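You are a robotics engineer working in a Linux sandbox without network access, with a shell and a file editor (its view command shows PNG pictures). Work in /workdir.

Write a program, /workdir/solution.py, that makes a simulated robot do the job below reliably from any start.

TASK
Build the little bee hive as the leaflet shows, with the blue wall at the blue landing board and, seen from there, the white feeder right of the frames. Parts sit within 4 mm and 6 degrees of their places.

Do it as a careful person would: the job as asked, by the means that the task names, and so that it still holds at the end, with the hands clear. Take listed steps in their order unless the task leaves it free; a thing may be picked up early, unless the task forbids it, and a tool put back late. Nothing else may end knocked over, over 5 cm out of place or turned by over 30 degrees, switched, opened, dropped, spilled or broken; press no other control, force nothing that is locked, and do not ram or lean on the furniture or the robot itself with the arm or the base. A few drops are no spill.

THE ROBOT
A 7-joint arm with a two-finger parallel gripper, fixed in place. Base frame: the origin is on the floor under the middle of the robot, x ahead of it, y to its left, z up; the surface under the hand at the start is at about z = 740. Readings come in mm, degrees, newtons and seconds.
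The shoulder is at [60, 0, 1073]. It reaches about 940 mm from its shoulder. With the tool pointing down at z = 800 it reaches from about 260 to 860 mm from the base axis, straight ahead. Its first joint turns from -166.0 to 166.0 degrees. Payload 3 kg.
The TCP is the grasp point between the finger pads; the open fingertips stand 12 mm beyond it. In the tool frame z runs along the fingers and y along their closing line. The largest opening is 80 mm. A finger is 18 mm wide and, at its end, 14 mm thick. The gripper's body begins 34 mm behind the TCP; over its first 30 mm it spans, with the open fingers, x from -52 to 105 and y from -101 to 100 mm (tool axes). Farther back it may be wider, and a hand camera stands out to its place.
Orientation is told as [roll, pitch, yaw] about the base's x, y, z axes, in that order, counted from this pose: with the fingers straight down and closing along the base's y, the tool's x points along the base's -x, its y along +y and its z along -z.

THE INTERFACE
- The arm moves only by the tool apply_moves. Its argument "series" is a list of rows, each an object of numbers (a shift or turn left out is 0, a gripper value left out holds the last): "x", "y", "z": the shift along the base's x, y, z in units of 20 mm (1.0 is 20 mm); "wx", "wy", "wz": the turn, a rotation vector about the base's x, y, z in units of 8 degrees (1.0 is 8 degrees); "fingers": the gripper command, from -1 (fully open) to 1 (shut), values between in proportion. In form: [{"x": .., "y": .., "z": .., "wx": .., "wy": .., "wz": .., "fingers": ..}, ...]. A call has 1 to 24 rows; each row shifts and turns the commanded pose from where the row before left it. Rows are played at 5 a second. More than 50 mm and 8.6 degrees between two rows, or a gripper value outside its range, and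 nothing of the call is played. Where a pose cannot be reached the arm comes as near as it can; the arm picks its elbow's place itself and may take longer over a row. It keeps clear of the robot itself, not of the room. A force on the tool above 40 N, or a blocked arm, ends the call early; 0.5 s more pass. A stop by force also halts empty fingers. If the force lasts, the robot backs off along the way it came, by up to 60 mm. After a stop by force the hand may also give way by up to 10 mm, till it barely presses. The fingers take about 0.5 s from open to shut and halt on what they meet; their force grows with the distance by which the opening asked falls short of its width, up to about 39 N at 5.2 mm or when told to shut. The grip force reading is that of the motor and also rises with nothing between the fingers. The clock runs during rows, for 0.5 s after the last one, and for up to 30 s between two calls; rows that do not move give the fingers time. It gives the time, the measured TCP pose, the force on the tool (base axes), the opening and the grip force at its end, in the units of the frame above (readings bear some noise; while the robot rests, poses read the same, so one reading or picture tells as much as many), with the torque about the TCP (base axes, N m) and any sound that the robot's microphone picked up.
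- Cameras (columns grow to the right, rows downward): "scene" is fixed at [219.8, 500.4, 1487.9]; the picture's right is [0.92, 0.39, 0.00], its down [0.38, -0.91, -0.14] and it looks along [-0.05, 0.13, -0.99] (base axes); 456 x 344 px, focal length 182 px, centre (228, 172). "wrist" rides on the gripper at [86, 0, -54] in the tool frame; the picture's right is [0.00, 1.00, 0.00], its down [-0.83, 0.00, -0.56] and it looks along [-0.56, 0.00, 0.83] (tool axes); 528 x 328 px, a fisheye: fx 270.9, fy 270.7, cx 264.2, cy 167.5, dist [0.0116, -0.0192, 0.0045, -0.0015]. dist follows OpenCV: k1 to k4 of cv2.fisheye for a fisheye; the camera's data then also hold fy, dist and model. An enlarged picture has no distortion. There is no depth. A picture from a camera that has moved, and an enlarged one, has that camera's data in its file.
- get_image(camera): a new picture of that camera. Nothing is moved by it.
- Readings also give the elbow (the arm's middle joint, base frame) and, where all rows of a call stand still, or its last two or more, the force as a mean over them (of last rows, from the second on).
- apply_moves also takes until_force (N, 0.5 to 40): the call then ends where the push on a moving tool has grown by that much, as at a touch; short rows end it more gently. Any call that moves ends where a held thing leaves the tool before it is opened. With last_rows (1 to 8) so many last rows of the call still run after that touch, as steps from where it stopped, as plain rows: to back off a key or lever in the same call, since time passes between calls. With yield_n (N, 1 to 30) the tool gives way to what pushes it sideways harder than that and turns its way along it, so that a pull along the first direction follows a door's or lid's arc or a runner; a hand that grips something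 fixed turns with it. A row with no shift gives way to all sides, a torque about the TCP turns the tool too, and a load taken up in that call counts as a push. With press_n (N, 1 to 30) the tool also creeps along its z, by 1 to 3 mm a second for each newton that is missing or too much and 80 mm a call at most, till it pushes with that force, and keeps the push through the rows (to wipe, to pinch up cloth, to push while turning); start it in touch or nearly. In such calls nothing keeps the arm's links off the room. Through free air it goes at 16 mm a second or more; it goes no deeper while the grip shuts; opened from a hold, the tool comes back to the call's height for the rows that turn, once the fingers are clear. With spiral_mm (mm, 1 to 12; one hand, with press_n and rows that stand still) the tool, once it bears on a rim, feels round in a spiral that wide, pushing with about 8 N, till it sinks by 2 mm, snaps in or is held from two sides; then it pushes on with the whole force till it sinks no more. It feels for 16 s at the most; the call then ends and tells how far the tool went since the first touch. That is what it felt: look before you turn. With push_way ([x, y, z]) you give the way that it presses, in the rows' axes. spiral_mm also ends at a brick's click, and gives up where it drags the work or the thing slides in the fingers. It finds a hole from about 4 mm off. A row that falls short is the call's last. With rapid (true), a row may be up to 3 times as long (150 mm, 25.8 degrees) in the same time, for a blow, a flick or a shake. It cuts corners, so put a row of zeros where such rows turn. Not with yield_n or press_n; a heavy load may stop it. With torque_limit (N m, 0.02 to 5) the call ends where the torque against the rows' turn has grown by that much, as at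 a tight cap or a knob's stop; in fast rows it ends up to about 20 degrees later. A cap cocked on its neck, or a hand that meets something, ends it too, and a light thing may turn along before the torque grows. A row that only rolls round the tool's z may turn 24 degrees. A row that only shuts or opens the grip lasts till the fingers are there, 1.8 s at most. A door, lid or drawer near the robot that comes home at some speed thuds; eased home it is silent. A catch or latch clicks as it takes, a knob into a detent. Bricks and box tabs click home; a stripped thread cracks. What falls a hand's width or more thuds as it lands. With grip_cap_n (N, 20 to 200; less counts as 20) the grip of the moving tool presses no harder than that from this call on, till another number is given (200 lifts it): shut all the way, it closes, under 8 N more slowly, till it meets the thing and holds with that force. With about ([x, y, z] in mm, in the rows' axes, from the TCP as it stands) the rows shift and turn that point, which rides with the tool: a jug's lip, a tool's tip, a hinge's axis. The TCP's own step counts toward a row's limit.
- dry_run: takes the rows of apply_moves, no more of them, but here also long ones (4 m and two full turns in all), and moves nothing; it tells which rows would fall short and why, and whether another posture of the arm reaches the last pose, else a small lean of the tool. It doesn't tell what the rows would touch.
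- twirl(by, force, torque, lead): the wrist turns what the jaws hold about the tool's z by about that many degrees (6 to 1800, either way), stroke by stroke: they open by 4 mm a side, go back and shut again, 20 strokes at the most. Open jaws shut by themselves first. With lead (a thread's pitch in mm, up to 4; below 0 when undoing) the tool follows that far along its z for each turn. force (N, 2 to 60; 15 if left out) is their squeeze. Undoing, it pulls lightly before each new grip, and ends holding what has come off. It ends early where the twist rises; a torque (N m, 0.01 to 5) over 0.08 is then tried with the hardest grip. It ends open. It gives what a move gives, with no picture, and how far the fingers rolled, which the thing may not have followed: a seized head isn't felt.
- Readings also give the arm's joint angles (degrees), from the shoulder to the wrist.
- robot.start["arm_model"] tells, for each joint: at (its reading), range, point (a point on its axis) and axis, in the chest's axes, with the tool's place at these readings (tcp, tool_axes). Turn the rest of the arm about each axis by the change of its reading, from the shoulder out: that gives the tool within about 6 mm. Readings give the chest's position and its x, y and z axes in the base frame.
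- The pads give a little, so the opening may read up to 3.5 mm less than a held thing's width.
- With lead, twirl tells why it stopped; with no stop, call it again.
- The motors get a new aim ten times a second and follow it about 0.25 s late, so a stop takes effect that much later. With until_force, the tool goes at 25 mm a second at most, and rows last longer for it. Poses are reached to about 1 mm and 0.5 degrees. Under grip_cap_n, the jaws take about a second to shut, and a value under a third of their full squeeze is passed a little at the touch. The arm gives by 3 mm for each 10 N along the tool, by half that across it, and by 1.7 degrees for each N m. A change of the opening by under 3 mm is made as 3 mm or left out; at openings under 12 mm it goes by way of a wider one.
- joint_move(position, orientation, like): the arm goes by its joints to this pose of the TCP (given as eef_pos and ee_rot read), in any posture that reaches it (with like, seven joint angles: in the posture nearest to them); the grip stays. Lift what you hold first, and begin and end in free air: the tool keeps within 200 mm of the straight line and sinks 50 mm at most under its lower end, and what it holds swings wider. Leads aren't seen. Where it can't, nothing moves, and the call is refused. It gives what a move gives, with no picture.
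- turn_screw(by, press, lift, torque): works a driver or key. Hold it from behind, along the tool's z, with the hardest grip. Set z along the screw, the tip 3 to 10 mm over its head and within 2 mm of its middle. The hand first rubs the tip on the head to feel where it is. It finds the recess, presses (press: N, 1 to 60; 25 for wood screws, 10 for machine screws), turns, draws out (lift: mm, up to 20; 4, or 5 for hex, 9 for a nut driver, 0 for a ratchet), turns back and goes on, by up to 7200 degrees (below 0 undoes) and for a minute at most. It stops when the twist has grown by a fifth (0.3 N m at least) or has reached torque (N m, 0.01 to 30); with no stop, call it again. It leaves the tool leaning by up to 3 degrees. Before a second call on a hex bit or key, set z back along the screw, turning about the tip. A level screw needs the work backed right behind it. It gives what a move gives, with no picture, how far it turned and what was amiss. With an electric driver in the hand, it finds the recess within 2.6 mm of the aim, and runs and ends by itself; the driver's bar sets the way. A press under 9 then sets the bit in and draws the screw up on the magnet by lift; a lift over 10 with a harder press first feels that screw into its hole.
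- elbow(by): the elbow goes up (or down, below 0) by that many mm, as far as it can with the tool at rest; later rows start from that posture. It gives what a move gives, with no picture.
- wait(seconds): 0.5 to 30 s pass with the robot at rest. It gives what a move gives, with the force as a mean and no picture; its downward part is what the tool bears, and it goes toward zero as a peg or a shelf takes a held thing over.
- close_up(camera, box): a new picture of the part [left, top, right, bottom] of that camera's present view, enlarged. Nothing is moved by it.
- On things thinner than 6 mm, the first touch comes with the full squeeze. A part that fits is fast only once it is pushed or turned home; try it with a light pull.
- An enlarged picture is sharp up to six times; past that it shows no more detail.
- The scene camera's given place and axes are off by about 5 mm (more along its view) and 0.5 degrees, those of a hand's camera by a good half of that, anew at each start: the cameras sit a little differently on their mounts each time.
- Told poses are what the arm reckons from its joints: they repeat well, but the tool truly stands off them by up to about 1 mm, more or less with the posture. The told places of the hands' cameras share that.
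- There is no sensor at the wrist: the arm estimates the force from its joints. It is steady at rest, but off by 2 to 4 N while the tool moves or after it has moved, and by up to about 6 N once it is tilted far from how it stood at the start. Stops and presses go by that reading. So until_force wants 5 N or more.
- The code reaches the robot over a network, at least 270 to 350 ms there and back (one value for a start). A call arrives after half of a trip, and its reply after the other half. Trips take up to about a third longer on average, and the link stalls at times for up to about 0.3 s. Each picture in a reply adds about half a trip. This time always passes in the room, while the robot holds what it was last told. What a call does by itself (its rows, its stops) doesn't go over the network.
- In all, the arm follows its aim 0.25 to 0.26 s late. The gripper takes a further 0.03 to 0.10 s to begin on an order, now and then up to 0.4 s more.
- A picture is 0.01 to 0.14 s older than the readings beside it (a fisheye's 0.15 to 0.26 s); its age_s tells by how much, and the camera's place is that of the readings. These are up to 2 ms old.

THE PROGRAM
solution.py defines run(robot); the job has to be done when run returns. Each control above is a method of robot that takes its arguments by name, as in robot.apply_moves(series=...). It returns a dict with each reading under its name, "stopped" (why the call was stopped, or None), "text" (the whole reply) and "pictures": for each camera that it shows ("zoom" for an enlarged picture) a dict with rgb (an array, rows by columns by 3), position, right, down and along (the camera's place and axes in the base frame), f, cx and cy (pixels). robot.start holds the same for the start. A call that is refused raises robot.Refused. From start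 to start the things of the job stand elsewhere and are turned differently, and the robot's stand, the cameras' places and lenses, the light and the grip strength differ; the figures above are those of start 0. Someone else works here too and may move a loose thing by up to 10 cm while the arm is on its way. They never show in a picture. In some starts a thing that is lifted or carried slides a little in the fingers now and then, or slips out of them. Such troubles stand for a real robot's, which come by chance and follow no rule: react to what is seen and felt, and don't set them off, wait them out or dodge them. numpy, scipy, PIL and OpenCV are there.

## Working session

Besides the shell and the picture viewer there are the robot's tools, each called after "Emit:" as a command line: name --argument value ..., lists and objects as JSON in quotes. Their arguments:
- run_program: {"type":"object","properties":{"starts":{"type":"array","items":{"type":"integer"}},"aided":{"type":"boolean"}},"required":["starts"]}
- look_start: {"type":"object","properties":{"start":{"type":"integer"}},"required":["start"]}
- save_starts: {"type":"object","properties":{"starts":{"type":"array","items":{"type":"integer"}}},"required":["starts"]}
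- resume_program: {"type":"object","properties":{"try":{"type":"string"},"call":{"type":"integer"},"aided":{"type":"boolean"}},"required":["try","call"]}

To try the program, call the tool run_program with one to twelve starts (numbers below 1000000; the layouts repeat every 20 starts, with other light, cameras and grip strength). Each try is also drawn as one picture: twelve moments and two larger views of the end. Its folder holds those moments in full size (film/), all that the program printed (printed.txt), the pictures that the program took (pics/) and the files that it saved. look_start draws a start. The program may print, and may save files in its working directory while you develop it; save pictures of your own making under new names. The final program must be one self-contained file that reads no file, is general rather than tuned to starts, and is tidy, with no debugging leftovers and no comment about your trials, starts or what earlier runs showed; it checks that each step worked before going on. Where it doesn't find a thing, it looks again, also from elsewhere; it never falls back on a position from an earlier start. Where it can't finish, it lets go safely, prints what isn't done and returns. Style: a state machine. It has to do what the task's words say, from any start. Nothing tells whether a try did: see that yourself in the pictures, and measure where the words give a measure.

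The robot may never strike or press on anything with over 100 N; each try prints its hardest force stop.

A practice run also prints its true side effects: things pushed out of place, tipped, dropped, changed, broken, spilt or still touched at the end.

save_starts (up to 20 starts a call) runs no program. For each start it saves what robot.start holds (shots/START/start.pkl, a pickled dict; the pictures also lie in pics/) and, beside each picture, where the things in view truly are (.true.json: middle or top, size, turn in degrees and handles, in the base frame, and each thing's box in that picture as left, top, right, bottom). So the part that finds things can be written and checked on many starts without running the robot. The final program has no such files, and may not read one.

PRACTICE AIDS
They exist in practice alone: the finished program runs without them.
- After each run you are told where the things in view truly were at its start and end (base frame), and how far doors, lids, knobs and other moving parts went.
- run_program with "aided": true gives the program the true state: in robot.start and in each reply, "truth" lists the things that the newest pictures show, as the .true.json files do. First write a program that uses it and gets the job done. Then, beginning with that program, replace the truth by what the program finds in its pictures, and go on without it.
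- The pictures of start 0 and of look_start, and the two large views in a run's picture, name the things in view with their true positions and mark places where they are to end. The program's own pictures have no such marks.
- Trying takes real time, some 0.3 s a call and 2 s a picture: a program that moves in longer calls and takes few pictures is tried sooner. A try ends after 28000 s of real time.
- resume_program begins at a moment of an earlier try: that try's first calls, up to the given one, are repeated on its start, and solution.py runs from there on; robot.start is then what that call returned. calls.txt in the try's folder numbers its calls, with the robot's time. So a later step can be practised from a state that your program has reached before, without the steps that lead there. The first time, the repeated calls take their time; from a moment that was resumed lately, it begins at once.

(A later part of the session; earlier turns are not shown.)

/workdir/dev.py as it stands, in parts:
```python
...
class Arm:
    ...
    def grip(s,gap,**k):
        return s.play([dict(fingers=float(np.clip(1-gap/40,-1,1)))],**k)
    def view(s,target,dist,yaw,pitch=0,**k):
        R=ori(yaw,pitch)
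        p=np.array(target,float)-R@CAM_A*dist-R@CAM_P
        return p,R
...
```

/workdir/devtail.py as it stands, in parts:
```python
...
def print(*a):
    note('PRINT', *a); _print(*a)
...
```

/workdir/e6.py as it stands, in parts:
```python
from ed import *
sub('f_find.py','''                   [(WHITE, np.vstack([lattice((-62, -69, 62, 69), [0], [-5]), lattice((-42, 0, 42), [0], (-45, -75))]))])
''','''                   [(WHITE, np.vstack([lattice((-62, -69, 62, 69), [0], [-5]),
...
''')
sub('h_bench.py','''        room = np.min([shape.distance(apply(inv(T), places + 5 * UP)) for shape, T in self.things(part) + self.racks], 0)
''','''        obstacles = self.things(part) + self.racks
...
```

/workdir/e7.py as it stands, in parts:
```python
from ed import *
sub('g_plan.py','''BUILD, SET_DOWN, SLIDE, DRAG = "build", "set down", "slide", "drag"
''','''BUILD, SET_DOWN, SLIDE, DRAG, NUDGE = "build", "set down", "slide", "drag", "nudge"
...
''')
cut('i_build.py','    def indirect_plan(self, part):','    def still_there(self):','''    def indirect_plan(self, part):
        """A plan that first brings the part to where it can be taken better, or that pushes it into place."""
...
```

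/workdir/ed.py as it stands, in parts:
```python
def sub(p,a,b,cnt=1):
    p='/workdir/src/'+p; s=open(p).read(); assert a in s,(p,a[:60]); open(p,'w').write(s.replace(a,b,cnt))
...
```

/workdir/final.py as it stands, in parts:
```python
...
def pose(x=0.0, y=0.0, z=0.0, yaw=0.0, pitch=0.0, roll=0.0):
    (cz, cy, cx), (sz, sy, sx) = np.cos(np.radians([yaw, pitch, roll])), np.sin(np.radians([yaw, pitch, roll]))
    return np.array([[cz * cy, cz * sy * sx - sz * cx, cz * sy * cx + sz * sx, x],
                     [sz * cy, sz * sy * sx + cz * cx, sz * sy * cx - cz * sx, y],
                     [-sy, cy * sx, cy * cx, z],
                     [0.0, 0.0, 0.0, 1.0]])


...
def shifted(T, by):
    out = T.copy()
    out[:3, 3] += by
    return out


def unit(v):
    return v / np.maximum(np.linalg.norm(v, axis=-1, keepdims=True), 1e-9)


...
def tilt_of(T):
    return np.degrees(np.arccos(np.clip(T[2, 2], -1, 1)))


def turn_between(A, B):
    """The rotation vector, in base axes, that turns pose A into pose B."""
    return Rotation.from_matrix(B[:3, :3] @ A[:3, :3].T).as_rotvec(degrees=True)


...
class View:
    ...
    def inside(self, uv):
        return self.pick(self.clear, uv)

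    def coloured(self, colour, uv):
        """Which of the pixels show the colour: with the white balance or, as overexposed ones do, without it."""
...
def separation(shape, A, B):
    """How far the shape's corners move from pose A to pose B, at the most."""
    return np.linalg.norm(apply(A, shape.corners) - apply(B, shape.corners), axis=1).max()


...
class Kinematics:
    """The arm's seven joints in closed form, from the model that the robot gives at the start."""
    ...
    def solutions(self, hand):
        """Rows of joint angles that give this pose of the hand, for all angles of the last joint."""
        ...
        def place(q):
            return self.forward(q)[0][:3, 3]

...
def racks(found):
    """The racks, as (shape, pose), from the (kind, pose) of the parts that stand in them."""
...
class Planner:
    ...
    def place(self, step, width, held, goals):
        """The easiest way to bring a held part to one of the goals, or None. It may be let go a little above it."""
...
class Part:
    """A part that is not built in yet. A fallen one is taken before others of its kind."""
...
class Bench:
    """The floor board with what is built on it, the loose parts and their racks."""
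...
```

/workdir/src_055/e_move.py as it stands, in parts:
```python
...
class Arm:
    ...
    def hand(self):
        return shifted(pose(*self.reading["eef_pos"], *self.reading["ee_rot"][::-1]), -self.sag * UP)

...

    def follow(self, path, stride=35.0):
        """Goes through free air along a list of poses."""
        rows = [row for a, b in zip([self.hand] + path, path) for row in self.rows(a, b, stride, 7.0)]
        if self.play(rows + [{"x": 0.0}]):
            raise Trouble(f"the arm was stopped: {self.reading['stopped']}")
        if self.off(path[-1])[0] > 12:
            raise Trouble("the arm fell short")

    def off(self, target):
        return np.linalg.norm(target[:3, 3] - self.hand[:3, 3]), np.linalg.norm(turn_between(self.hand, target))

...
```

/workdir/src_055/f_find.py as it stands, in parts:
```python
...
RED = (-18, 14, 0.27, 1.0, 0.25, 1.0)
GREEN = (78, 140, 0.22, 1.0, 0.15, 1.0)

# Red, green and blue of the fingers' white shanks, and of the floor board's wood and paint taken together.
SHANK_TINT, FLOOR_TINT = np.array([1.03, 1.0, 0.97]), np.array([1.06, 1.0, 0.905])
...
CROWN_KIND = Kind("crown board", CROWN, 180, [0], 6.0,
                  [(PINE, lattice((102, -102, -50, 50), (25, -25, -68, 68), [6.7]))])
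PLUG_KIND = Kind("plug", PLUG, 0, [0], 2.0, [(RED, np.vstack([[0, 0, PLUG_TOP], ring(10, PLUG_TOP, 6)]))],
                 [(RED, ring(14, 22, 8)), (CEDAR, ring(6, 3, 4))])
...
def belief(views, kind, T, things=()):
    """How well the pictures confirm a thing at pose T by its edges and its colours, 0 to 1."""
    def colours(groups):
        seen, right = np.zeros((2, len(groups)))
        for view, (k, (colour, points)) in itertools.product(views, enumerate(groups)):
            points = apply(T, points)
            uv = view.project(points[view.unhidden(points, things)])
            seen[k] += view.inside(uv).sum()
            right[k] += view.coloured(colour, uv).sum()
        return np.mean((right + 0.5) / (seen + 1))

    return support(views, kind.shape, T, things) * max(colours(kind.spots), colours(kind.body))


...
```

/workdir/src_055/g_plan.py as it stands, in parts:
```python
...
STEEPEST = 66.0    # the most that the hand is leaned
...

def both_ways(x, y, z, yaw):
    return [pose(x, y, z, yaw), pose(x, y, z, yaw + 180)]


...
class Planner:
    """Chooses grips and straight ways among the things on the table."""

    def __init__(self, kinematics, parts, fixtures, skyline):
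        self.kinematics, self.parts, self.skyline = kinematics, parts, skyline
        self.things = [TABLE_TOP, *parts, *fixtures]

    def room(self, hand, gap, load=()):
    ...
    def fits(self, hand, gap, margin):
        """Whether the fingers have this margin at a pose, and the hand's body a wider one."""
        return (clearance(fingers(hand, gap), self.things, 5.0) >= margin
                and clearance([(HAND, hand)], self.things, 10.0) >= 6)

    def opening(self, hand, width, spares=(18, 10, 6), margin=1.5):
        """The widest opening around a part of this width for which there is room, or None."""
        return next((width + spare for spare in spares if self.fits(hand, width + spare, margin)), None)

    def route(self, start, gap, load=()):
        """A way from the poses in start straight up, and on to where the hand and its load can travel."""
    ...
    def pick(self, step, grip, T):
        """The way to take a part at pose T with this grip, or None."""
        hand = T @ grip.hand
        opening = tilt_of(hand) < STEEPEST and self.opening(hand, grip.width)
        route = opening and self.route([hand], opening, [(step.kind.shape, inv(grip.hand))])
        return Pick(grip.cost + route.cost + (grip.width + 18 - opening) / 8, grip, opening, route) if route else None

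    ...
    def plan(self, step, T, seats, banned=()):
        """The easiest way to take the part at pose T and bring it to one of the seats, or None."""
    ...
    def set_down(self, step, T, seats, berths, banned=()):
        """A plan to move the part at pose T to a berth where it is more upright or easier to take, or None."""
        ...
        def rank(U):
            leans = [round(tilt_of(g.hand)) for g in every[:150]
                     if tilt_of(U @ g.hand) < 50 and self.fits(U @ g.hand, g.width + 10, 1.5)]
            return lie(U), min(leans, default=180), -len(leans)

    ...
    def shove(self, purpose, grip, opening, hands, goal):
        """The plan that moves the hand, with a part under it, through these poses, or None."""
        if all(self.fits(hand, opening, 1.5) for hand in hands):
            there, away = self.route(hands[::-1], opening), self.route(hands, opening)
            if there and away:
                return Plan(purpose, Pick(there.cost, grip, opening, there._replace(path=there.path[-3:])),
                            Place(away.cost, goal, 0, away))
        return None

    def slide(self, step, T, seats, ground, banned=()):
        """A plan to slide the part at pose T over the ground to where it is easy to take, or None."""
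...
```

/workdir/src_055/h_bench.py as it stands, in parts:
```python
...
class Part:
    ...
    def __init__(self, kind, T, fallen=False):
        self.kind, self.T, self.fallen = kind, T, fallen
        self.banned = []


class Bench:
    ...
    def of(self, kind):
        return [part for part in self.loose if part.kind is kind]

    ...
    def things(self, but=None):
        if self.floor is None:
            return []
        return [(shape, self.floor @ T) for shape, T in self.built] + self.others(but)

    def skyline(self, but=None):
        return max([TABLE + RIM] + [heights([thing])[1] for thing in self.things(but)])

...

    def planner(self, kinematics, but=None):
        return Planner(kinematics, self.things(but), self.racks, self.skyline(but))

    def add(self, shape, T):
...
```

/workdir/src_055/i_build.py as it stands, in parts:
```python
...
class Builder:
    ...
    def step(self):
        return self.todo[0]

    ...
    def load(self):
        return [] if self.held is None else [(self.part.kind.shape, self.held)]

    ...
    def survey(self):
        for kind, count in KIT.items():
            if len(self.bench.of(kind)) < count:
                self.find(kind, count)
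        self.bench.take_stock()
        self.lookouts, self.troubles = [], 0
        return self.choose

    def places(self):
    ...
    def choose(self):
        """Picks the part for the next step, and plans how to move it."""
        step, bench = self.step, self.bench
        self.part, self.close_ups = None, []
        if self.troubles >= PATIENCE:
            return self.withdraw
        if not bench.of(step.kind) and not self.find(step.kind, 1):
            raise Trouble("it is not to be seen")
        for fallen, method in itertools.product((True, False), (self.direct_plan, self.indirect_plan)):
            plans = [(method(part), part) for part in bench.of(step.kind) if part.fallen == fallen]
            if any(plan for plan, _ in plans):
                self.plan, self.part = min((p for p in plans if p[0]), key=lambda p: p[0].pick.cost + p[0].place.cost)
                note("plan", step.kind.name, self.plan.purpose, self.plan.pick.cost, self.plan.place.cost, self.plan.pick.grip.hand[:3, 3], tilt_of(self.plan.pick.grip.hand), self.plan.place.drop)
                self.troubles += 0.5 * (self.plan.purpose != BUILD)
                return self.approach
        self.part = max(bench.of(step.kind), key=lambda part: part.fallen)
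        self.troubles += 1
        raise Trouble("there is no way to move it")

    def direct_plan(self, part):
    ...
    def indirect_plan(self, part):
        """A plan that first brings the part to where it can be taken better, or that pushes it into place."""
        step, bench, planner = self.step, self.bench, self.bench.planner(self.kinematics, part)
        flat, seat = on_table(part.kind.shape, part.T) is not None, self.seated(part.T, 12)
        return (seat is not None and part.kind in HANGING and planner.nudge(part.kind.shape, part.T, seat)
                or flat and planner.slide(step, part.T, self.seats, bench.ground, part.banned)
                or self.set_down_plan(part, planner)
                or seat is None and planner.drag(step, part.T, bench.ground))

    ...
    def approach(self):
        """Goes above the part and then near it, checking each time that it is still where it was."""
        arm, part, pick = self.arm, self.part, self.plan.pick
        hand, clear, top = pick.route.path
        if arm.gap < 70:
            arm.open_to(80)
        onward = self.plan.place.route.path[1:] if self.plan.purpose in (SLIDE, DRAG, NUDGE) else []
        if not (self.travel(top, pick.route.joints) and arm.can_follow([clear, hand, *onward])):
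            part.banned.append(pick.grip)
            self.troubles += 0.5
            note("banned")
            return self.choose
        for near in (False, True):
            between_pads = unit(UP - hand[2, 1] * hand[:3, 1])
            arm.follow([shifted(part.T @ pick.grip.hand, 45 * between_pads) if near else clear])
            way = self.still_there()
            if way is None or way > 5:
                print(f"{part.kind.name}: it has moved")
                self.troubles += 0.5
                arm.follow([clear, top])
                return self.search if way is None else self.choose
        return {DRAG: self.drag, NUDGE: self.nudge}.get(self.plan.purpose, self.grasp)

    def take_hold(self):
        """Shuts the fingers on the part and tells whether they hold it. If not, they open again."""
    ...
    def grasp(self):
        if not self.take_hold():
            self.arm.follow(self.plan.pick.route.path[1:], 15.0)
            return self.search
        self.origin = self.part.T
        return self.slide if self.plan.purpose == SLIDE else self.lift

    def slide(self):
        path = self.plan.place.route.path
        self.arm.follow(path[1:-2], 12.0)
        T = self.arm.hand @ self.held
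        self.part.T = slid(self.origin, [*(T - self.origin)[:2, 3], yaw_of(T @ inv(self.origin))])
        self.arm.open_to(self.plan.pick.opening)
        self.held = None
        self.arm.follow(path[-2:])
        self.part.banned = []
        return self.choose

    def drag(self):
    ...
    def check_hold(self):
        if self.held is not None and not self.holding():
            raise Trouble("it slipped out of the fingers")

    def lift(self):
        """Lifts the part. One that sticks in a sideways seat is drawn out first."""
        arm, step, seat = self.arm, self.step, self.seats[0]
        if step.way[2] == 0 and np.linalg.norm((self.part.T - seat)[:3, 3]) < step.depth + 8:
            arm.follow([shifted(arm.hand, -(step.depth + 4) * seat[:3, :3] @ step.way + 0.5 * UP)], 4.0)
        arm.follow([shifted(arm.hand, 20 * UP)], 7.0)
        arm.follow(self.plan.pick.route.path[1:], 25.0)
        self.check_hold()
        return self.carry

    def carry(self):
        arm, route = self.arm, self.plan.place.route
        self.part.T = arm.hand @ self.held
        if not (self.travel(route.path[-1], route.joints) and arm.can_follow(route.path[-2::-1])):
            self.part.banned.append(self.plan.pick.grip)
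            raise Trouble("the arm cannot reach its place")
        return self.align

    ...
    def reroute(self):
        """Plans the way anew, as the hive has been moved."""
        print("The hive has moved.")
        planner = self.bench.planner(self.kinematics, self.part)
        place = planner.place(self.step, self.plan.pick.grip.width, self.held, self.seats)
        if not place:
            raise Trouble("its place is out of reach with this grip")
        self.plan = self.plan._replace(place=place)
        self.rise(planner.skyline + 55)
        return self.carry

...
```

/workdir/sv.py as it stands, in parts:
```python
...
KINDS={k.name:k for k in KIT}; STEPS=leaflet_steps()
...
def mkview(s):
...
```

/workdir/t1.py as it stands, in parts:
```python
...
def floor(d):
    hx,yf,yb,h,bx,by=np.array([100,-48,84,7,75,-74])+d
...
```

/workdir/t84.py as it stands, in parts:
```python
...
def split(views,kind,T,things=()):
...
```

```bash
cd /workdir && grep -h refused runs/*/notes.txt | cut -c1-330 | sed -E 's/^[0-9]+ //' | awk '{k=substr($0,1,110); c[k]++; e[k]=$0} END{for(k in c) print c[k], e[k]}' | sort -rn | head -12; grep -h -B6 "cannot reach its place" runs/0[2-5]*/notes.txt | cut -c1-260 | head -60
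```

```text
3 refused it found no way there; nothing moved [389.3,-167.9,981.] [110.4,31.9,-135.4,156.4,28.2,51.2,-138.5] [430.15,-302.2,995.] [0.,-0.,-88.17] [-38.69,-6.13,-0.53,137.84,-0.08,48.3,49.]
3 PRINT 981 refused it found no way there; nothing moved [389.3,-167.9,981.] [110.4,31.9,-135.4,156.4,28.2,51.2,-138.5] [430.15,-302.2,995.] [0.,-0.,-88.17] [-38.69,-6.13,-0.53,137.84,-0.08,48.3,49.]
2 refused it found no way there; nothing moved [489.5,321.1,948.17] [38.4,3.5,-2.,139.2,-96.8,22.2,-58.5] [524.83,320.13,960.9] [0.,67.97,12.45] [38.4,3.5,-2.,139.2,-96.8,22.2,-58.5]
2 refused it found no way there; nothing moved [418.3,564.4,1041.5] [52.5,23.3,4.9,90.9,2.1,67.,71.] [-180.47,396.76,1046.57] [0.,20.,121.28] [52.5,23.3,4.9,90.9,2.1,67.,71.]
2 refused it found no way there; nothing moved [328.9,607.4,1046.4] [68.,37.9,-3.,64.4,1.7,97.6,-0.8] [-180.47,396.76,1046.57] [0.,20.,121.28] [68.,37.9,-3.,64.4,1.7,97.6,-0.8]
2 refused it found no way there; nothing moved [319.8,841.,1049.] [71.6,48.,1.8,67.,-2.6,20.9,-178.6] [-180.47,396.76,1046.57] [0.,20.,121.28] [71.6,48.,1.8,67.,-2.6,20.9,-178.6]
2 refused it found no way there; nothing moved [319.2,611.,1046.63] [71.4,38.2,-6.8,63.9,3.5,98.3,-2.] [-184.71,393.39,1046.39] [0.,20.,121.89] [71.4,38.2,-6.8,63.9,3.5,98.3,-2.]
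2 refused it found no way there; nothing moved [310.8,-65.1,1046.52] [-12.6,-38.7,-1.9,155.4,-0.9,83.3,1.2] [314.5,24.16,1044.23] [0.,4.,-79.64] [-12.6,-38.7,-1.9,155.4,-0.9,83.3,1.2]
2 refused it found no way there; nothing moved [310.4,-65.7,1047.22] [-12.5,-38.7,-2.1,155.4,-1.,83.3,1.1] [313.51,24.31,1044.2] [0.,4.,-79.63] [-12.5,-38.7,-2.1,155.4,-1.,83.3,1.1]
2 refused it found no way there; nothing moved [310.,-64.1,1047.44] [-15.6,-39.1,1.,155.6,0.6,83.3,-0.7] [313.34,25.58,1044.41] [0.,4.,-79.44] [-15.6,-39.1,1.,155.6,0.6,83.3,-0.7]
2 refused it found no way there; nothing moved [309.6,-65.2,1047.] [-15.9,-38.8,1.2,155.6,0.6,83.3,-0.8] [312.3,24.6,1044.62] [0.,4.,-79.53] [-15.9,-38.8,1.2,155.6,0.6,83.3,-0.8]
2 refused it found no way there; nothing moved [309.3,-64.3,1047.3] [-12.3,-39.,-2.2,155.5,-0.9,83.6,1.] [312.58,24.68,1044.57] [0.,4.,-79.59] [-12.3,-39.,-2.2,155.5,-0.9,83.6,1.]
584 there 0.75 [-0.38,-0.,0.] -0.02
584 STATE grasp
594 gap False 11.8 [0.91,0.15] [0.1,0.6,-0.8]
594 STATE lift
598 STATE carry
598 refused it found no way there; nothing moved [290.2,-289.7,955.11] [-71.6,-26.4,21.3,167.,63.6,30.,-93.7] [361.63,-214.05,955.] [-0.,-28.,-0.] [7.21,-6.46,-62.41,145.72,-139.18,-26.82,89.]
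600 PRINT entrance block: the arm cannot reach its place
```

```bash
cd /workdir && cat ed.py; cat t91.py; cat src/c_vis.py | sed -n 1,150p
```

```text
def sub(p,a,b,cnt=1):
    p='/workdir/src/'+p; s=open(p).read(); assert a in s,(p,a[:60]); open(p,'w').write(s.replace(a,b,cnt))
def cut(p,a,b,new):
    p='/workdir/src/'+p; s=open(p).read(); i=s.index(a); j=s.index(b,i) if b else len(s); open(p,'w').write(s[:i]+new+s[j:])
from sv import *
import os
D=pickle.load(open('col.pkl','rb')); ids=[n for n in D if n>=55 and n!=232][::2]+[2,5,48,49,50]
casts={'none':(1,1,1),'cool':(0.82,1,1.1),'green':(0.87,1.05,0.9),'warm':(1.2,1,0.88),'purple':(1.05,0.87,1.05)}
R={c:{} for c in casts}; X=[]
for n in ids:
    S=pickle.load(open(D[n]['dir']+'/shots.pkl','rb')); pre=[s for s in S if s['name'] in('calibrate','survey')]; ref=[s for s in S if s['name'] not in('calibrate','survey','find_floor')]
    if not ref: continue
    ref=ref[0]; items=[(KINDS[k],T) for k,T in ref['loose']]; floor=ref['floor']; things=[(FLOOR,floor)]+[(k.shape,T) for k,T in items]
    for c,g in casts.items():
        V=[mkview(dict(s,mount=ref['mount'],sag=ref.get('sag',0))) for s in pre]
        for v in V: v.rgb=np.clip(v.rgb*np.array(g),0,255).astype(np.uint8)
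        cal=[v for v,s in zip(V,pre) if s['name']=='calibrate']; sur=V[len(cal):]
        g0=white_balance(cal[:1],[apply(T,SHANK) for _,T in fingers(cal[0].hand,80)],SHANK_TINT); cal[2].balance(g0)
        R[c].setdefault('floor0',[]).append(belief([cal[2]],FLOOR_KIND,floor))
        gains=white_balance(cal,[apply(floor,p) for _,p in FLOOR_KIND.spots],FLOOR_TINT)
        for v in V: v.balance(gains)
        for k,T in items:
            others=[t for t in things if t[1] is not T]; ctr=apply(T,k.shape.centre)
            pairs=[sur[i:i+2] for i in range(0,len(sur)-1,2)]; vs=min(pairs,key=lambda p:sum(np.linalg.norm(v.project(ctr)-[v.width/2,v.height/2])/v.f for v in p))
            R[c].setdefault(k.name,[]).append(belief(vs,k,T,others))
            if k in HANGING and c=='none':
                o=FEEDER_KIND if k is FRAME_KIND else FRAME_KIND; X.append((o is FEEDER_KIND,belief(vs,o,refine(vs,o,T,others),others),n))
for c in casts: print(c,' '.join(f'{k[:6]}:{np.min(v):.2f}/{np.median(v):.2f}' for k,v in R[c].items()))
X=np.array(X); print('frame as feeder',np.sort(X[X[:,0]==1,1])[-5:],'feeder as frame',np.sort(X[X[:,0]==0,1])[-5:])


# ---------------------------------------------------------------- pictures and edge fitting

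SHADE_AND_HUE = np.array([[1 / 3, 1 / 3, 1 / 3], [1.2, -1.2, 0.0], [0.4, 0.4, -0.8]])


class View:
    """One enlarged picture with its camera, whose told place is corrected by its mount and by the arm's sag."""

    def __init__(self, picture, mount=np.eye(4), sag=0.0, gains=1.0):
        self.rgb = picture["rgb"]
        self.height, self.width = self.rgb.shape[:2]
        self.told = np.eye(4)
        axes = np.array([picture["right"], picture["down"], picture["along"]], float).T
        self.told[:3, :3] = Rotation.from_matrix(axes).as_matrix()
        self.told[:3, 3] = picture["position"]
        self.f = float(picture["f"])
        self.c = np.array([picture["cx"], picture["cy"]], float) - PIXEL_CENTRE
        self.remount(mount, sag)
        self.balance(gains)
        self.hand = self.twin = None
        self.clear = np.ones((self.height, self.width), np.uint8)
        self.slopes = {}

    def remount(self, mount, sag):
        self.T = shifted(self.told @ mount, -sag * UP)
        self.eye = self.T[:3, 3]

    def balance(self, gains):
        self.gains, self.masks = np.float32(gains), {}

    def ride(self, hand, gap):
        """Notes the hand that carried the camera, and what it covers of the picture."""
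        self.hand = hand
        self.clear[max(0, int(self.c[1] + 0.78 * self.f)):] = 0
        for shape, T in fingers(hand, gap):
            for solid in shape.solids:
                cv2.fillConvexPoly(self.clear, cv2.convexHull(self.project(apply(T, solid)).astype(np.int32)), 0)
        self.clear = cv2.erode(self.clear, None, iterations=int(self.f / 40))

    def in_hand(self, twin):
        """The picture with its camera placed in the hand's frame, and with only the edges that its twin shows too."""
        view = copy.copy(self)
        view.T = inv(self.hand) @ self.T
        view.eye, view.twin = view.T[:3, 3], twin
        return view

    def project(self, points):
        p = (points - self.eye) @ self.T[:3, :3]
        return p[..., :2] / np.maximum(p[..., 2:], 1.0) * self.f + self.c

    def pick(self, layer, uv):
        """The layer's values at these pixels, 0 at the picture's border and beyond it."""
        inside = ((uv >= 3) & (uv <= np.array([self.width, self.height]) - 4)).all(-1)
        at = (uv * inside[..., None] + 0.5).astype(int)
        return (layer[at[..., 1], at[..., 0]] > 0) & inside

    def inside(self, uv):
        return self.pick(self.clear, uv)

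    def coloured(self, colour, uv):
        """Which of the pixels show the colour: with the white balance or, as overexposed ones do, without it."""
        if colour not in self.masks:
            soft = cv2.GaussianBlur(self.rgb.astype(np.float32) / 255, (0, 0), 0.8)
            mask = np.zeros_like(self.clear)
            for picture in (soft, np.minimum(soft * self.gains, 1)):
                hsv = cv2.cvtColor(picture, cv2.COLOR_RGB2HSV)
                hsv[..., 0] = (hsv[..., 0] + 30) % 360 - 30
                mask |= cv2.inRange(hsv, colour[::2], colour[1::2])
            self.masks[colour] = mask & self.clear
        return self.pick(self.masks[colour], uv)

    def tints(self, points):
        """Red, green and blue at those of the points that fall into the picture."""
        uv = self.project(points).round().astype(int)
        uv = uv[((uv >= 0) & (uv < [self.width, self.height])).all(1)]
        return self.rgb[uv[:, 1], uv[:, 0]]

    def scale(self, points):
        """Pixels per mm at these points."""
        return self.f / np.maximum((points - self.eye) @ self.T[:3, 2], 1.0)

    def unhidden(self, points, things=()):
        free = np.ones(len(points), bool)
        for shape, T in things:
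            back = inv(T)
            eye, local = apply(back, self.eye), apply(back, points)
            rays = unit(local - eye)
            near = free & (np.linalg.norm(np.cross(rays, shape.centre - eye), axis=1) < shape.radius)
            if near.any():
                free[near] = ~shape.hides(eye, local[near])
        return free

    def slope(self, blur):
        """The picture's structure tensor (xx, xy, yy), in which hue counts for more than shade."""
        if blur not in self.slopes:
            picture = self.rgb.astype(np.float32) + 25
            sharp, level = (cv2.GaussianBlur(picture, (0, 0), sigma) for sigma in (blur, 2 * blur + 2))
            gx, gy = (cv2.transform(cv2.Scharr(sharp, -1, dx, 1 - dx, scale=1 / 32) / level, SHADE_AND_HUE)
                      for dx in (1, 0))
            tensor = np.dstack([(gx * gx).sum(2), (gx * gy).sum(2), (gy * gy).sum(2)])
            self.slopes[blur] = tensor * (2 * np.pi * (blur ** 2 + 0.8))
        return self.slopes[blur]

    def contrast(self, uv, normals, blur):
        """The height of the step across edges with these normals, at pixels uv (edges x tries x 2)."""
        t = cv2.remap(self.slope(blur), uv.astype(np.float32), None, cv2.INTER_LINEAR)
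        nx, ny = normals[..., 0], normals[..., 1]
        across = t[..., 0] * nx * nx + 2 * t[..., 1] * nx * ny + t[..., 2] * ny * ny
        height = np.sqrt(np.maximum(across - 1.5 * (t[..., 0] + t[..., 2] - across), 0))
        return height if self.twin is None else np.minimum(height, self.twin.contrast(uv, normals, blur))

    def edges(self, shape, T, things=(), most=500):
        """The shape's edge points that show clearly at pose T: indices, pixels and normals."""
        points = apply(T, shape.points)
        to_eye = unit(apply(inv(T), self.eye) - shape.points)
        f1, f2 = np.sum(shape.n1 * to_eye, axis=1), np.sum(shape.n2 * to_eye, axis=1)
        uv = self.project(points)
        side_on = np.abs(np.sum(shape.tangents * to_eye, axis=1)) < 0.97
        i = np.flatnonzero((np.maximum(f1, f2) > 0.02) & (shape.sharp | (f1 * f2 < 0)) & side_on & self.inside(uv))
        i = i[::len(i) // (2 * most) + 1]
        i = i[self.unhidden(points[i], [(shape, T), *things])]
        i = i[::len(i) // most + 1]
        along = unit(self.project(points[i] + 0.1 * shape.tangents[i] @ T[:3, :3].T) - uv[i])
        return i, uv[i], along[:, ::-1] * [1, -1]

    def profile(self, uv, normals, steps):
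        """The contrast across edges, at so many pixels along their normals."""
        along = normals[:, None, ::-1] * [1, -1]
        tries = uv[:, None] + steps[..., None] * normals[:, None]
        return np.mean([self.contrast(tries + k * along, normals[:, None], 0.8) for k in (-1.5, 0, 1.5)], axis=0)

    def confirm(self, shape, T, things=()):
        """The number of the shape's edge points in view, and how many of them show, in all directions, 0 to 1."""
        i, uv, normals = self.edges(shape, T, things, most=300)
        if len(i) < 8:
            return 0, 1.0
        slack = np.clip(0.7 * self.scale(apply(T, shape.points[i])), 1.2, 5)
        profile = self.profile(uv, normals, np.outer(slack, np.arange(-7, 8) / 3))
        left, mid, right = profile[:, 3:10], profile[:, 4:11], profile[:, 5:12]
        found = np.max(mid * ((mid > left) & (mid >= right)), axis=1) > np.maximum(0.07, profile.max(1) / 4)
        shares = np.linalg.solve(normals.T @ normals + 2 * np.eye(2), normals[found].T @ normals[found])
        return len(i), found.mean() ** 0.85 * max(np.linalg.eigvals(shares).real.min(), 0) ** 0.15

    def snap(self, uv, normals, reach):
        """For each edge point, the way along its normal to the likeliest edge, and that edge's contrast."""
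        steps = np.arange(-reach - 1, reach + 1.01, 0.5)
        profile = self.profile(uv, normals, steps)
        left, mid, right = profile[:, :-2], profile[:, 1:-1], profile[:, 2:]
```

```bash
cd /workdir && python sv.py 057 '[10,11,18,19,45,46]' 3 0.9 x; grep -E "hint|examined" runs/057_start244/notes.txt | cut -c1-120 | head -60
```

```text
29 hint roof 0.83 [582.22,-707.96]
39 examined roof 0.9 [582.24,-709.44,740.] 84.34
39 hint crown board 0.47 [344.31,-696.58]
53 examined crown board 0.43 [343.67,-696.8,740.] 80.15
53 hint crown board 0.44 [-27.67,-762.17]
65 examined crown board 0.12 [-30.35,-878.74,740.] -0.51
74 hint crown board 0.39 [614.2,-81.42]
81 examined crown board 0.07 [737.85,-226.24,740.] 105.06
85 hint crown board 0.43 [346.19,-688.38]
85 examined crown board 0.43 [343.67,-696.8,740.] 80.15
95 examined crown board 0.46 [343.95,-696.88,740.] 80.16
101 hint crown board 0.31 [110.98,-807.28]
109 examined crown board 0.1 [86.57,-921.62,740.] 89.31
123 hint crown board 0.36 [614.29,-199.22]
130 examined crown board 0.1 [788.51,-286.45,740.] 85.37
135 hint crown board 0.36 [58.7,-492.52]
142 examined crown board 0.15 [52.94,-678.74,740.] 0.16
142 hint blue wall 0.76 [422.31,-119.22]
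152 examined blue wall 0.86 [422.17,-119.46,746.] 90.01
152 hint notched wall 0.41 [376.2,-83.35]
162 examined notched wall 0.81 [376.18,-119.37,746.] 89.91
162 hint end wall 0.42 [552.34,-180.35]
162 examined end wall 0.17 [544.27,-189.27,746.] 0.33
175 examined end wall 0.2 [556.7,-185.16,746.] 0.03
175 hint end wall 0.33 [579.42,-434.13]
184 examined end wall 0.15 [573.51,-454.3,746.] 106.12
184 hint end wall 0.31 [552.4,-219.45]
184 examined end wall 0.18 [549.49,-219.95,746.] 0.02
194 examined end wall 0.3 [556.21,-213.34,746.] 0.09
194 hint end wall 0.83 [284.08,-119.28]
208 examined end wall 0.75 [284.21,-119.46,746.] 89.67
208 hint end wall 0.83 [330.01,-119.22]
208 examined end wall 0.79 [330.34,-119.19,746.] 90.08
208 hint feeder 0.68 [553.36,-203.5]
208 examined feeder 0.77 [552.75,-203.51,841.4] 0.04
208 hint frame 0.82 [553.33,-156.33]
208 examined frame 0.77 [552.61,-156.5,841.4] -0.01
208 hint frame 0.81 [553.29,-109.31]
208 examined frame 0.63 [553.37,-109.74,841.4] -0.01
208 hint frame 0.58 [553.22,-62.18]
208 examined frame 0.78 [552.87,-62.65,841.4] 0.
208 hint frame 0.33 [553.32,-14.91]
244 examined frame 0.76 [552.87,-15.66,841.4] 0.01
244 hint post 0.84 [593.62,-488.71]
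244 examined post 0.73 [593.29,-489.43,764.] 0.42
244 hint post 0.8 [593.29,-309.34]
244 examined post 0.82 [592.91,-309.65,764.] -90.31
244 hint post 0.8 [593.32,-428.81]
244 examined post 0.8 [593.3,-429.6,764.] -90.
244 hint post 0.76 [593.25,-369.07]
244 examined post 0.77 [593.21,-369.72,764.] 0.02
244 hint entrance block 0.77 [308.15,-241.73]
244 examined entrance block 0.81 [307.82,-241.58,740.] 81.68
244 hint plug 0.6 [294.53,-401.51]
260 examined plug 0.39 [294.64,-401.66,740.] -0.
260 hint plug 0.48 [299.01,-385.15]
260 examined plug 0.39 [294.63,-401.66,740.] -4.23
272 examined plug 0.78 [294.54,-401.79,740.] -8.47
```

View /workdir/pics/m.png

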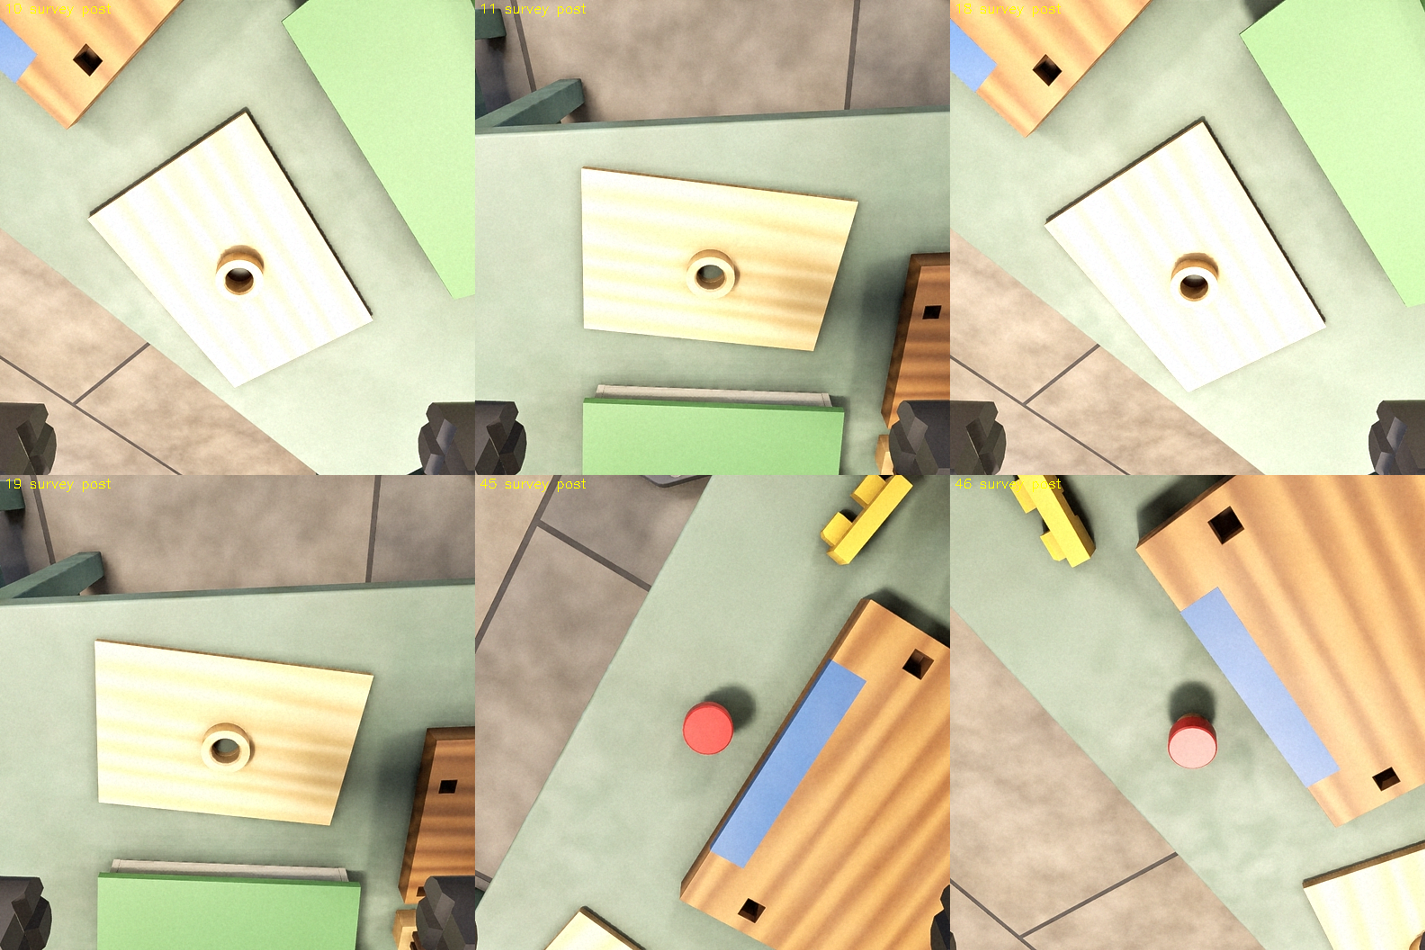

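```bash
cd /workdir && python - <<'E'
from ed import *
sub('f_find.py','''GREEN = (78, 140, 0.22, 1.0, 0.15, 1.0)
''','''GREEN = (78, 140, 0.22, 1.0, 0.15, 1.0)
GLARE = (-30, 330, 0.0, 0.3, 0.95, 1.0)
''')
sub('f_find.py','''    """How well the pictures confirm a thing at pose T by its edges and its colours, 0 to 1."""''',
 '''    """How well the pictures confirm a thing at pose T by its edges and its colours, 0 to 1. Glare tells nothing."""''')
sub('f_find.py','''            seen[k] += view.inside(uv).sum()
            right[k] += view.coloured(colour, uv).sum()
''','''            shown = view.coloured(colour, uv)
            seen[k] += np.sum(shown | (view.inside(uv) & ~view.coloured(GLARE, uv)))
            right[k] += shown.sum()
''')

sub('g_plan.py','''def both_ways(''','''def backed_off(hand, by):
    """The hand's pose, moved as nearly upwards as the gap between its pads allows."""
    return shifted(hand, by * unit(UP - hand[2, 1] * hand[:3, 1]))


def both_ways(''')
sub('g_plan.py','''        """The widest opening around a part of this width for which there is room, or None."""
        return next((width + spare for spare in spares if self.fits(hand, width + spare, margin)), None)
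''','''        """The widest opening around a part of this width for which there is room, also on the way to it, or None."""
        way = [backed_off(hand, by) for by in (0, 10, 20, 32)]
        return next((width + spare for spare in spares if all(self.fits(T, width + spare, margin) for T in way)), None)
''')

sub('h_bench.py','''        self.banned = []
''','''        self.failures = []    # grips that did not work, each with the pose that the part had

    @property
    def banned(self):
        return [grip for grip, T in self.failures if separation(self.kind.shape, T, self.T) < 20]
''')
sub('e_move.py','''    def follow(self, path, stride=35.0):
        """Goes through free air along a list of poses."""''','''    def follow(self, path, stride=35.0, slack=12.0):
        """Goes through free air along a list of poses, to within slack of the last."""''')
sub('e_move.py','''        if self.off(path[-1])[0] > 12:
''','''        if self.off(path[-1])[0] > slack:
''')

sub('i_build.py','''        self.part = max(bench.of(step.kind), key=lambda part: part.fallen)
        self.troubles += 1
''','''        self.part = max(bench.of(step.kind), key=lambda part: part.fallen)
        self.part.failures = []
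        self.troubles += 1
''')
sub('i_build.py','''            part.banned.append(pick.grip)
            self.troubles += 0.5
''','''            part.failures.append((pick.grip, part.T))
            self.troubles += 0.5
''')
sub('i_build.py','''            between_pads = unit(UP - hand[2, 1] * hand[:3, 1])
            arm.follow([shifted(part.T @ pick.grip.hand, 45 * between_pads) if near else clear])
''','''            arm.follow([backed_off(part.T @ pick.grip.hand, 45) if near else clear])
''')
sub('i_build.py','''        if not self.take_hold():
            self.arm.follow(self.plan.pick.route.path[1:], 15.0)
            return self.search
        self.origin = self.part.T
''','''        self.origin = self.part.T
        if not self.take_hold():
            self.part.failures.append((self.plan.pick.grip, self.origin))
            self.arm.follow(self.plan.pick.route.path[1:], 15.0)
            return self.search
''')
sub('i_build.py','''        self.part.banned = []
        return self.choose
''','''        return self.choose
''')
sub('i_build.py','''        """Lifts the part. One that sticks in a sideways seat is drawn out first."""''','''        """Lifts the part as far as the arm comes. One that sticks in a sideways seat is drawn out first."""''')
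sub('i_build.py','''        arm.follow(self.plan.pick.route.path[1:], 25.0)
        self.check_hold()
        return self.carry
''','''        arm.follow(self.plan.pick.route.path[1:], 25.0, slack=np.inf)
        self.check_hold()
        return self.carry
''')
sub('i_build.py','''            self.part.banned.append(self.plan.pick.grip)
''','''            self.part.failures.append((self.plan.pick.grip, self.origin))
''')
E
grep -n "banned" src/*.py; grep -n "def separation" -A4 src/*.py; ./mk.sh; head -20 tools.py; python - <<'E'
from sv import *
S=load('057')
for idx,k,T in (((10,11),CROWN_KIND,pose(343.7,-696.8,740,80.15)),((18,19),CROWN_KIND,pose(343.7,-696.8,740,80.15)),((45,46),PLUG_KIND,pose(294.6,-401.7,740))):
    V=[mkview(S[i]) for i in idx]; print(k.name,belief(V,k,T),[belief([v],k,T) for v in V])
E
timeout 560 python t91.py
```

```text
src/g_plan.py:175:    def plan(self, step, T, seats, banned=()):
src/g_plan.py:181:            pick = not any(grip is g for g in banned) and self.pick(step, grip, T)
src/g_plan.py:187:    def set_down(self, step, T, seats, berths, banned=()):
src/g_plan.py:198:        picks = [self.pick(step, grip, T) for grip in every if not any(grip is g for g in banned)]
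src/g_plan.py:222:    def slide(self, step, T, seats, ground, banned=()):
src/g_plan.py:227:                   if not any(grip is g for g in banned) and len(self.kinematics.solutions(T @ grip.hand))]
src/h_bench.py:23:    def banned(self):
src/i_build.py:247:        return self.bench.planner(self.kinematics, part).plan(self.step, part.T, self.seats, part.banned)
src/i_build.py:254:                or flat and planner.slide(step, part.T, self.seats, bench.ground, part.banned)
src/i_build.py:263:            plan = planner.set_down(self.step, part.T, self.seats, berths, part.banned)
src/i_build.py:292:            note("banned")
src/c_vis.py:240:def separation(shape, A, B):
src/c_vis.py-241-    """How far the shape's corners move from pose A to pose B, at the most."""
src/c_vis.py-242-    return np.linalg.norm(apply(A, shape.corners) - apply(B, shape.corners), axis=1).max()
2227 solution.py
import pickle,glob,json,sys
for f in sorted(glob.glob('/workdir/src/[a-i]_*.py')): exec(compile(open(f).read(),f,'exec'))
from mont import mont
def draw(view,items,things=(),k=1,col=(0,255,255),im=None):
    if im is None: im=cv2.resize(np.ascontiguousarray(view.rgb[:,:,::-1]),None,fx=k,fy=k,interpolation=cv2.INTER_CUBIC)
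    for shape,T in items:
        i,uv,n=view.edges(shape,T,things,most=3000)
        for p in (uv+0.5)*k-0.5: cv2.circle(im,(int(p[0]*16),int(p[1]*16)),10,col,-1,cv2.LINE_AA,4)
    return im
def ortho(view,T,x0,x1,y0,y1,res):
    X,Y=np.meshgrid(np.arange(x0,x1,res),np.arange(y1,y0,-res))
    uv=view.project(apply(T,np.dstack([X,Y,0*X])))
    return cv2.remap(np.ascontiguousarray(view.rgb[:,:,::-1]),uv.astype(np.float32),None,cv2.INTER_CUBIC)
def grid(im,x0,x1,y0,y1,res,st=10):
    for x in np.arange(np.ceil(x0/st)*st,x1,st):
        u=int(round((x-x0)/res)); cv2.line(im,(u,0),(u,6),(0,255,255)); cv2.putText(im,str(int(x)),(u-8,18),0,0.35,(0,255,255))
        for y in np.arange(np.ceil(y0/st)*st,y1,st): cv2.circle(im,(u,int(round((y1-y)/res))),1,(255,255,0),-1)
    for y in np.arange(np.ceil(y0/st)*st,y1,st):
        v=int(round((y1-y)/res)); cv2.line(im,(0,v),(6,v),(0,255,255)); cv2.putText(im,str(int(y)),(8,v+4),0,0.35,(0,255,255))
    return im
crown board 0.829346505758385 [np.float64(0.7028364992857883), np.float64(0.8566945194705713)]
crown board 0.8073216277985045 [np.float64(0.6149334251270692), np.float64(0.8616913411249395)]
plug 0.722785751717313 [np.float64(0.661268156415115), np.float64(0.4282902028474211)]
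none floor0:0.90/0.91 roof:0.23/0.88 crown :0.70/0.85 blue w:0.72/0.82 notche:0.71/0.84 end wa:0.59/0.78 feeder:0.74/0.93 frame:0.00/0.76 post:0.00/0.88 entran:0.70/0.83 plug:0.61/0.75
cool floor0:0.89/0.91 roof:0.23/0.89 crown :0.58/0.85 blue w:0.72/0.82 notche:0.71/0.84 end wa:0.59/0.78 feeder:0.74/0.93 frame:0.00/0.76 post:0.00/0.88 entran:0.69/0.85 plug:0.51/0.75
green floor0:0.90/0.91 roof:0.23/0.89 crown :0.55/0.84 blue w:0.72/0.82 notche:0.71/0.84 end wa:0.59/0.78 feeder:0.74/0.93 frame:0.00/0.76 post:0.00/0.88 entran:0.70/0.84 plug:0.63/0.75
warm floor0:0.89/0.91 roof:0.24/0.89 crown :0.72/0.86 blue w:0.72/0.83 notche:0.71/0.84 end wa:0.59/0.77 feeder:0.74/0.93 frame:0.01/0.77 post:0.00/0.88 entran:0.70/0.83 plug:0.40/0.73
purple floor0:0.90/0.91 roof:0.23/0.89 crown :0.67/0.85 blue w:0.72/0.83 notche:0.72/0.84 end wa:0.59/0.77 feeder:0.74/0.93 frame:0.00/0.76 post:0.00/0.88 entran:0.42/0.82 plug:0.60/0.75
frame as feeder [0.24 0.25 0.25 0.28 0.29] feeder as frame [0.44 0.45 0.45 0.45 0.46]
```

```bash
cd /workdir && python - <<'E'
from ed import *
sub('h_bench.py','''        self.failures = []    # grips that did not work, each with the pose that the part had

    @property
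    def banned(self):
        return [grip for grip, T in self.failures if separation(self.kind.shape, T, self.T) < 20]
''','''        self.failures = []    # poses of the hand from which moving it did not work
''')
sub('h_bench.py','''    def planner(self, kinematics, but=None):
        return Planner(kinematics, self.things(but), self.racks, self.skyline(but))
''','''    def planner(self, kinematics, part):
        return Planner(kinematics, self.things(part), self.racks, self.skyline(part), part.failures)
''')
sub('g_plan.py','''    def __init__(self, kinematics, parts, fixtures, skyline):
        self.kinematics, self.parts, self.skyline = kinematics, parts, skyline
        self.things = [TABLE_TOP, *parts, *fixtures]
''','''    def __init__(self, kinematics, parts, fixtures, skyline, failures):
        self.kinematics, self.parts, self.skyline, self.failures = kinematics, parts, skyline, failures
        self.things = [TABLE_TOP, *parts, *fixtures]

    def failed(self, hand):
        return any(np.linalg.norm((hand - T)[:3, 3]) < 6 and np.linalg.norm(turn_between(hand, T)) < 6
                   for T in self.failures)
''')
sub('g_plan.py','''        opening = tilt_of(hand) < STEEPEST and self.opening(hand, grip.width)
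''','''        opening = tilt_of(hand) < STEEPEST and not self.failed(hand) and self.opening(hand, grip.width)
''')
sub('g_plan.py','def plan(self, step, T, seats, banned=()):','def plan(self, step, T, seats):')
sub('g_plan.py','pick = not any(grip is g for g in banned) and self.pick(step, grip, T)','pick = self.pick(step, grip, T)')
sub('g_plan.py','def set_down(self, step, T, seats, berths, banned=()):','def set_down(self, step, T, seats, berths):')
sub('g_plan.py','''        picks = [self.pick(step, grip, T) for grip in every if not any(grip is g for g in banned)]
        picks, best, least = sorted(filter(None, picks), key=lambda pick: pick.cost), None, rank(T)
''','''        picks = sorted(filter(None, (self.pick(step, grip, T) for grip in every)), key=lambda pick: pick.cost)
        best, least = None, rank(T)
''')
sub('g_plan.py','''        if all(self.fits(hand, opening, 1.5) for hand in hands):''','''        if not self.failed(hands[0]) and all(self.fits(hand, opening, 1.5) for hand in hands):''')
sub('g_plan.py','def slide(self, step, T, seats, ground, banned=()):','def slide(self, step, T, seats, ground):')
sub('g_plan.py','''                   if not any(grip is g for g in banned) and len(self.kinematics.solutions(T @ grip.hand))]''','''                   if len(self.kinematics.solutions(T @ grip.hand))]''')
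sub('i_build.py',', self.seats, part.banned)',', self.seats)')
sub('i_build.py','bench.ground, part.banned)','bench.ground)')
sub('i_build.py','berths, part.banned)','berths)')
sub('i_build.py','part.failures.append((pick.grip, part.T))','part.failures.append(hand)')
sub('i_build.py','''            self.part.failures.append((self.plan.pick.grip, self.origin))
            self.arm.follow(''','''            self.part.failures.append(self.origin @ self.plan.pick.grip.hand)
            self.arm.follow(''')
sub('i_build.py','self.part.failures.append((self.plan.pick.grip, self.origin))','self.part.failures.append(self.origin @ self.plan.pick.grip.hand)')
E
grep -n "banned\|failures\|\.planner(" src/*.py | cut -c1-170; ./mk.sh; ls t*.py x_*.py | tr '\n' ' '; grep -l "Planner\|direct_plan" t*.py | tr '\n' ' '
```

```text
src/g_plan.py:118:    def __init__(self, kinematics, parts, fixtures, skyline, failures):
src/g_plan.py:119:        self.kinematics, self.parts, self.skyline, self.failures = kinematics, parts, skyline, failures
src/g_plan.py:124:                   for T in self.failures)
src/h_bench.py:20:        self.failures = []    # poses of the hand from which moving it did not work
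src/h_bench.py:54:        return Planner(kinematics, self.things(part), self.racks, self.skyline(part), part.failures)
src/i_build.py:242:        self.part.failures = []
src/i_build.py:247:        return self.bench.planner(self.kinematics, part).plan(self.step, part.T, self.seats)
src/i_build.py:251:        step, bench, planner = self.step, self.bench, self.bench.planner(self.kinematics, part)
src/i_build.py:290:            part.failures.append(hand)
src/i_build.py:292:            note("banned")
src/i_build.py:325:            self.part.failures.append(self.origin @ self.plan.pick.grip.hand)
src/i_build.py:390:            self.part.failures.append(self.origin @ self.plan.pick.grip.hand)
src/i_build.py:452:        planner = self.bench.planner(self.kinematics, self.part)
src/i_build.py:542:        planner = self.bench.planner(self.kinematics, part)
2227 solution.py
t1.py t10.py t11.py t12.py t13.py t14.py t15.py t16.py t17.py t18.py t2.py t20.py t21.py t22.py t23.py t24.py t25.py t26.py t27.py t28.py t29.py t3.py t30.py t31.py t32.py t33.py t34.py t35.py t36.py t37.py t38.py t39.py t4.py t40.py t41.py t42.py t43.py t44.py t5.py t50.py t51.py t52.py t53.py t54.py t55.py t56.py t57.py t58.py t59.py t6.py t60.py t61.py t62.py t7.py t70.py t71.py t72.py t73.py t74.py t75.py t76.py t77.py t78.py t79.py t8.py t80.py t81.py t82.py t83.py t84.py t85.py t86.py t87.py t88.py t89.py t9.py t90.py t91.py t92.py t93.py t94.py tools.py x_drop.py x_plug.py x_roof.py x_topple.py t11.py t16.py t50.py t62.py 
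```

```bash
cd /workdir && nproc; ls runs/*/snaps.pkl | wc -l; cat > t95.py <<'E'
from sv import *
import multiprocessing as mp, time
new=Planner.opening
def old(self, hand, width, spares=(18, 10, 6), margin=1.5):
    return next((width + spare for spare in spares if self.fits(hand, width + spare, margin)), None)
def job(f):
    out=[]
    try: SN=pickle.load(open(f,'rb'))
    except Exception: return out
    for s in SN:
        if s['left']==0 or 'homes' not in s: continue
        K=Kinematics(s['start']); B=Bench(); B.floor=s['floor']; todo=list(STEPS)
        for T in s['built'][1:]: B.add(todo.pop(0).kind.shape,T)
        B.loose=[Part(KINDS[n],T) for n,T in s['loose']]; B.homes=[(KINDS[n],T) for n,T in s['homes']]; B.racks=racks(B.homes)
        st=todo[0]; r=[]
        for fn in (old,new):
            Planner.opening=fn; t=time.time()
            P=[B.planner(K,p).plan(st,p.T,[B.floor@x for x in st.seats]) for p in B.of(st.kind)]; P=[p for p in P if p]
            p=min(P,key=lambda p:p.pick.cost+p.place.cost) if P else None
            r.append((p and (round(p.pick.cost+p.place.cost,2),p.pick.opening,round(tilt_of(p.pick.grip.hand))),time.time()-t))
        out.append((f.split('/')[1],s['left'],st.kind.name,r))
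    return out
F=[f for f in sorted(glob.glob('runs/*/snaps.pkl')) if int(f.split('/')[1][:3])>=20]
with mp.Pool() as pool: R=sum(pool.map(job,F,1),[])
print(len(R),'times',np.sum([[x[1] for x in r[3]] for r in R],0))
for r in R:
    if r[3][0][0]!=r[3][1][0]: print(r[:3],r[3][0][0],r[3][1][0])
E
OMP_NUM_THREADS=1 timeout 570 python t95.py | cut -c1-170 | sed 's/np.float64//g' | head -70
```

```text
2
79
```

```bash
cd /workdir && sed -i "s/if int(f.split('\/')\[1\]\[:3\])>=20\]/if int(f.split('\/')[1][:3])>=22]/" t95.py && ls runs/*/snaps.pkl | cut -d/ -f2 | cut -c1-3 | uniq -c | tr '\n' ' '; OMP_NUM_THREADS=1 OPENBLAS_NUM_THREADS=1 python t95.py > t95.out 2>&1; sed 's/np.float64//g' t95.out | cut -c1-170 | head -70
```

```text
      3 012       1 013       4 014       1 015       1 016       1 017       3 018       4 019      12 020       4 022       1 023       1 024      12 025       1 027       1 028       1 029       1 030      12 031       1 032       1 033       1 035       1 038       1 039       1 040       1 041       1 042       1 043       1 046       1 050       1 051       1 053       1 054       1 057 
Still running in the background as job /tmp/bash_jobs.1000/aa66118f80fb (pid 16582).
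```

```bash
cat /tmp/bash_jobs.1000/aa66118f80fb/stdout | tail -n +1 | cut -c1-200 | head -60
```

```text
      3 012       1 013       4 014       1 015       1 016       1 017       3 018       4 019      12 020       4 022       1 023       1 024      12 025       1 027       1 028       1 029       1 
('031_start115', 9, 'entrance block') ((2.16), 74, 30) ((2.62), 74, 27)
```

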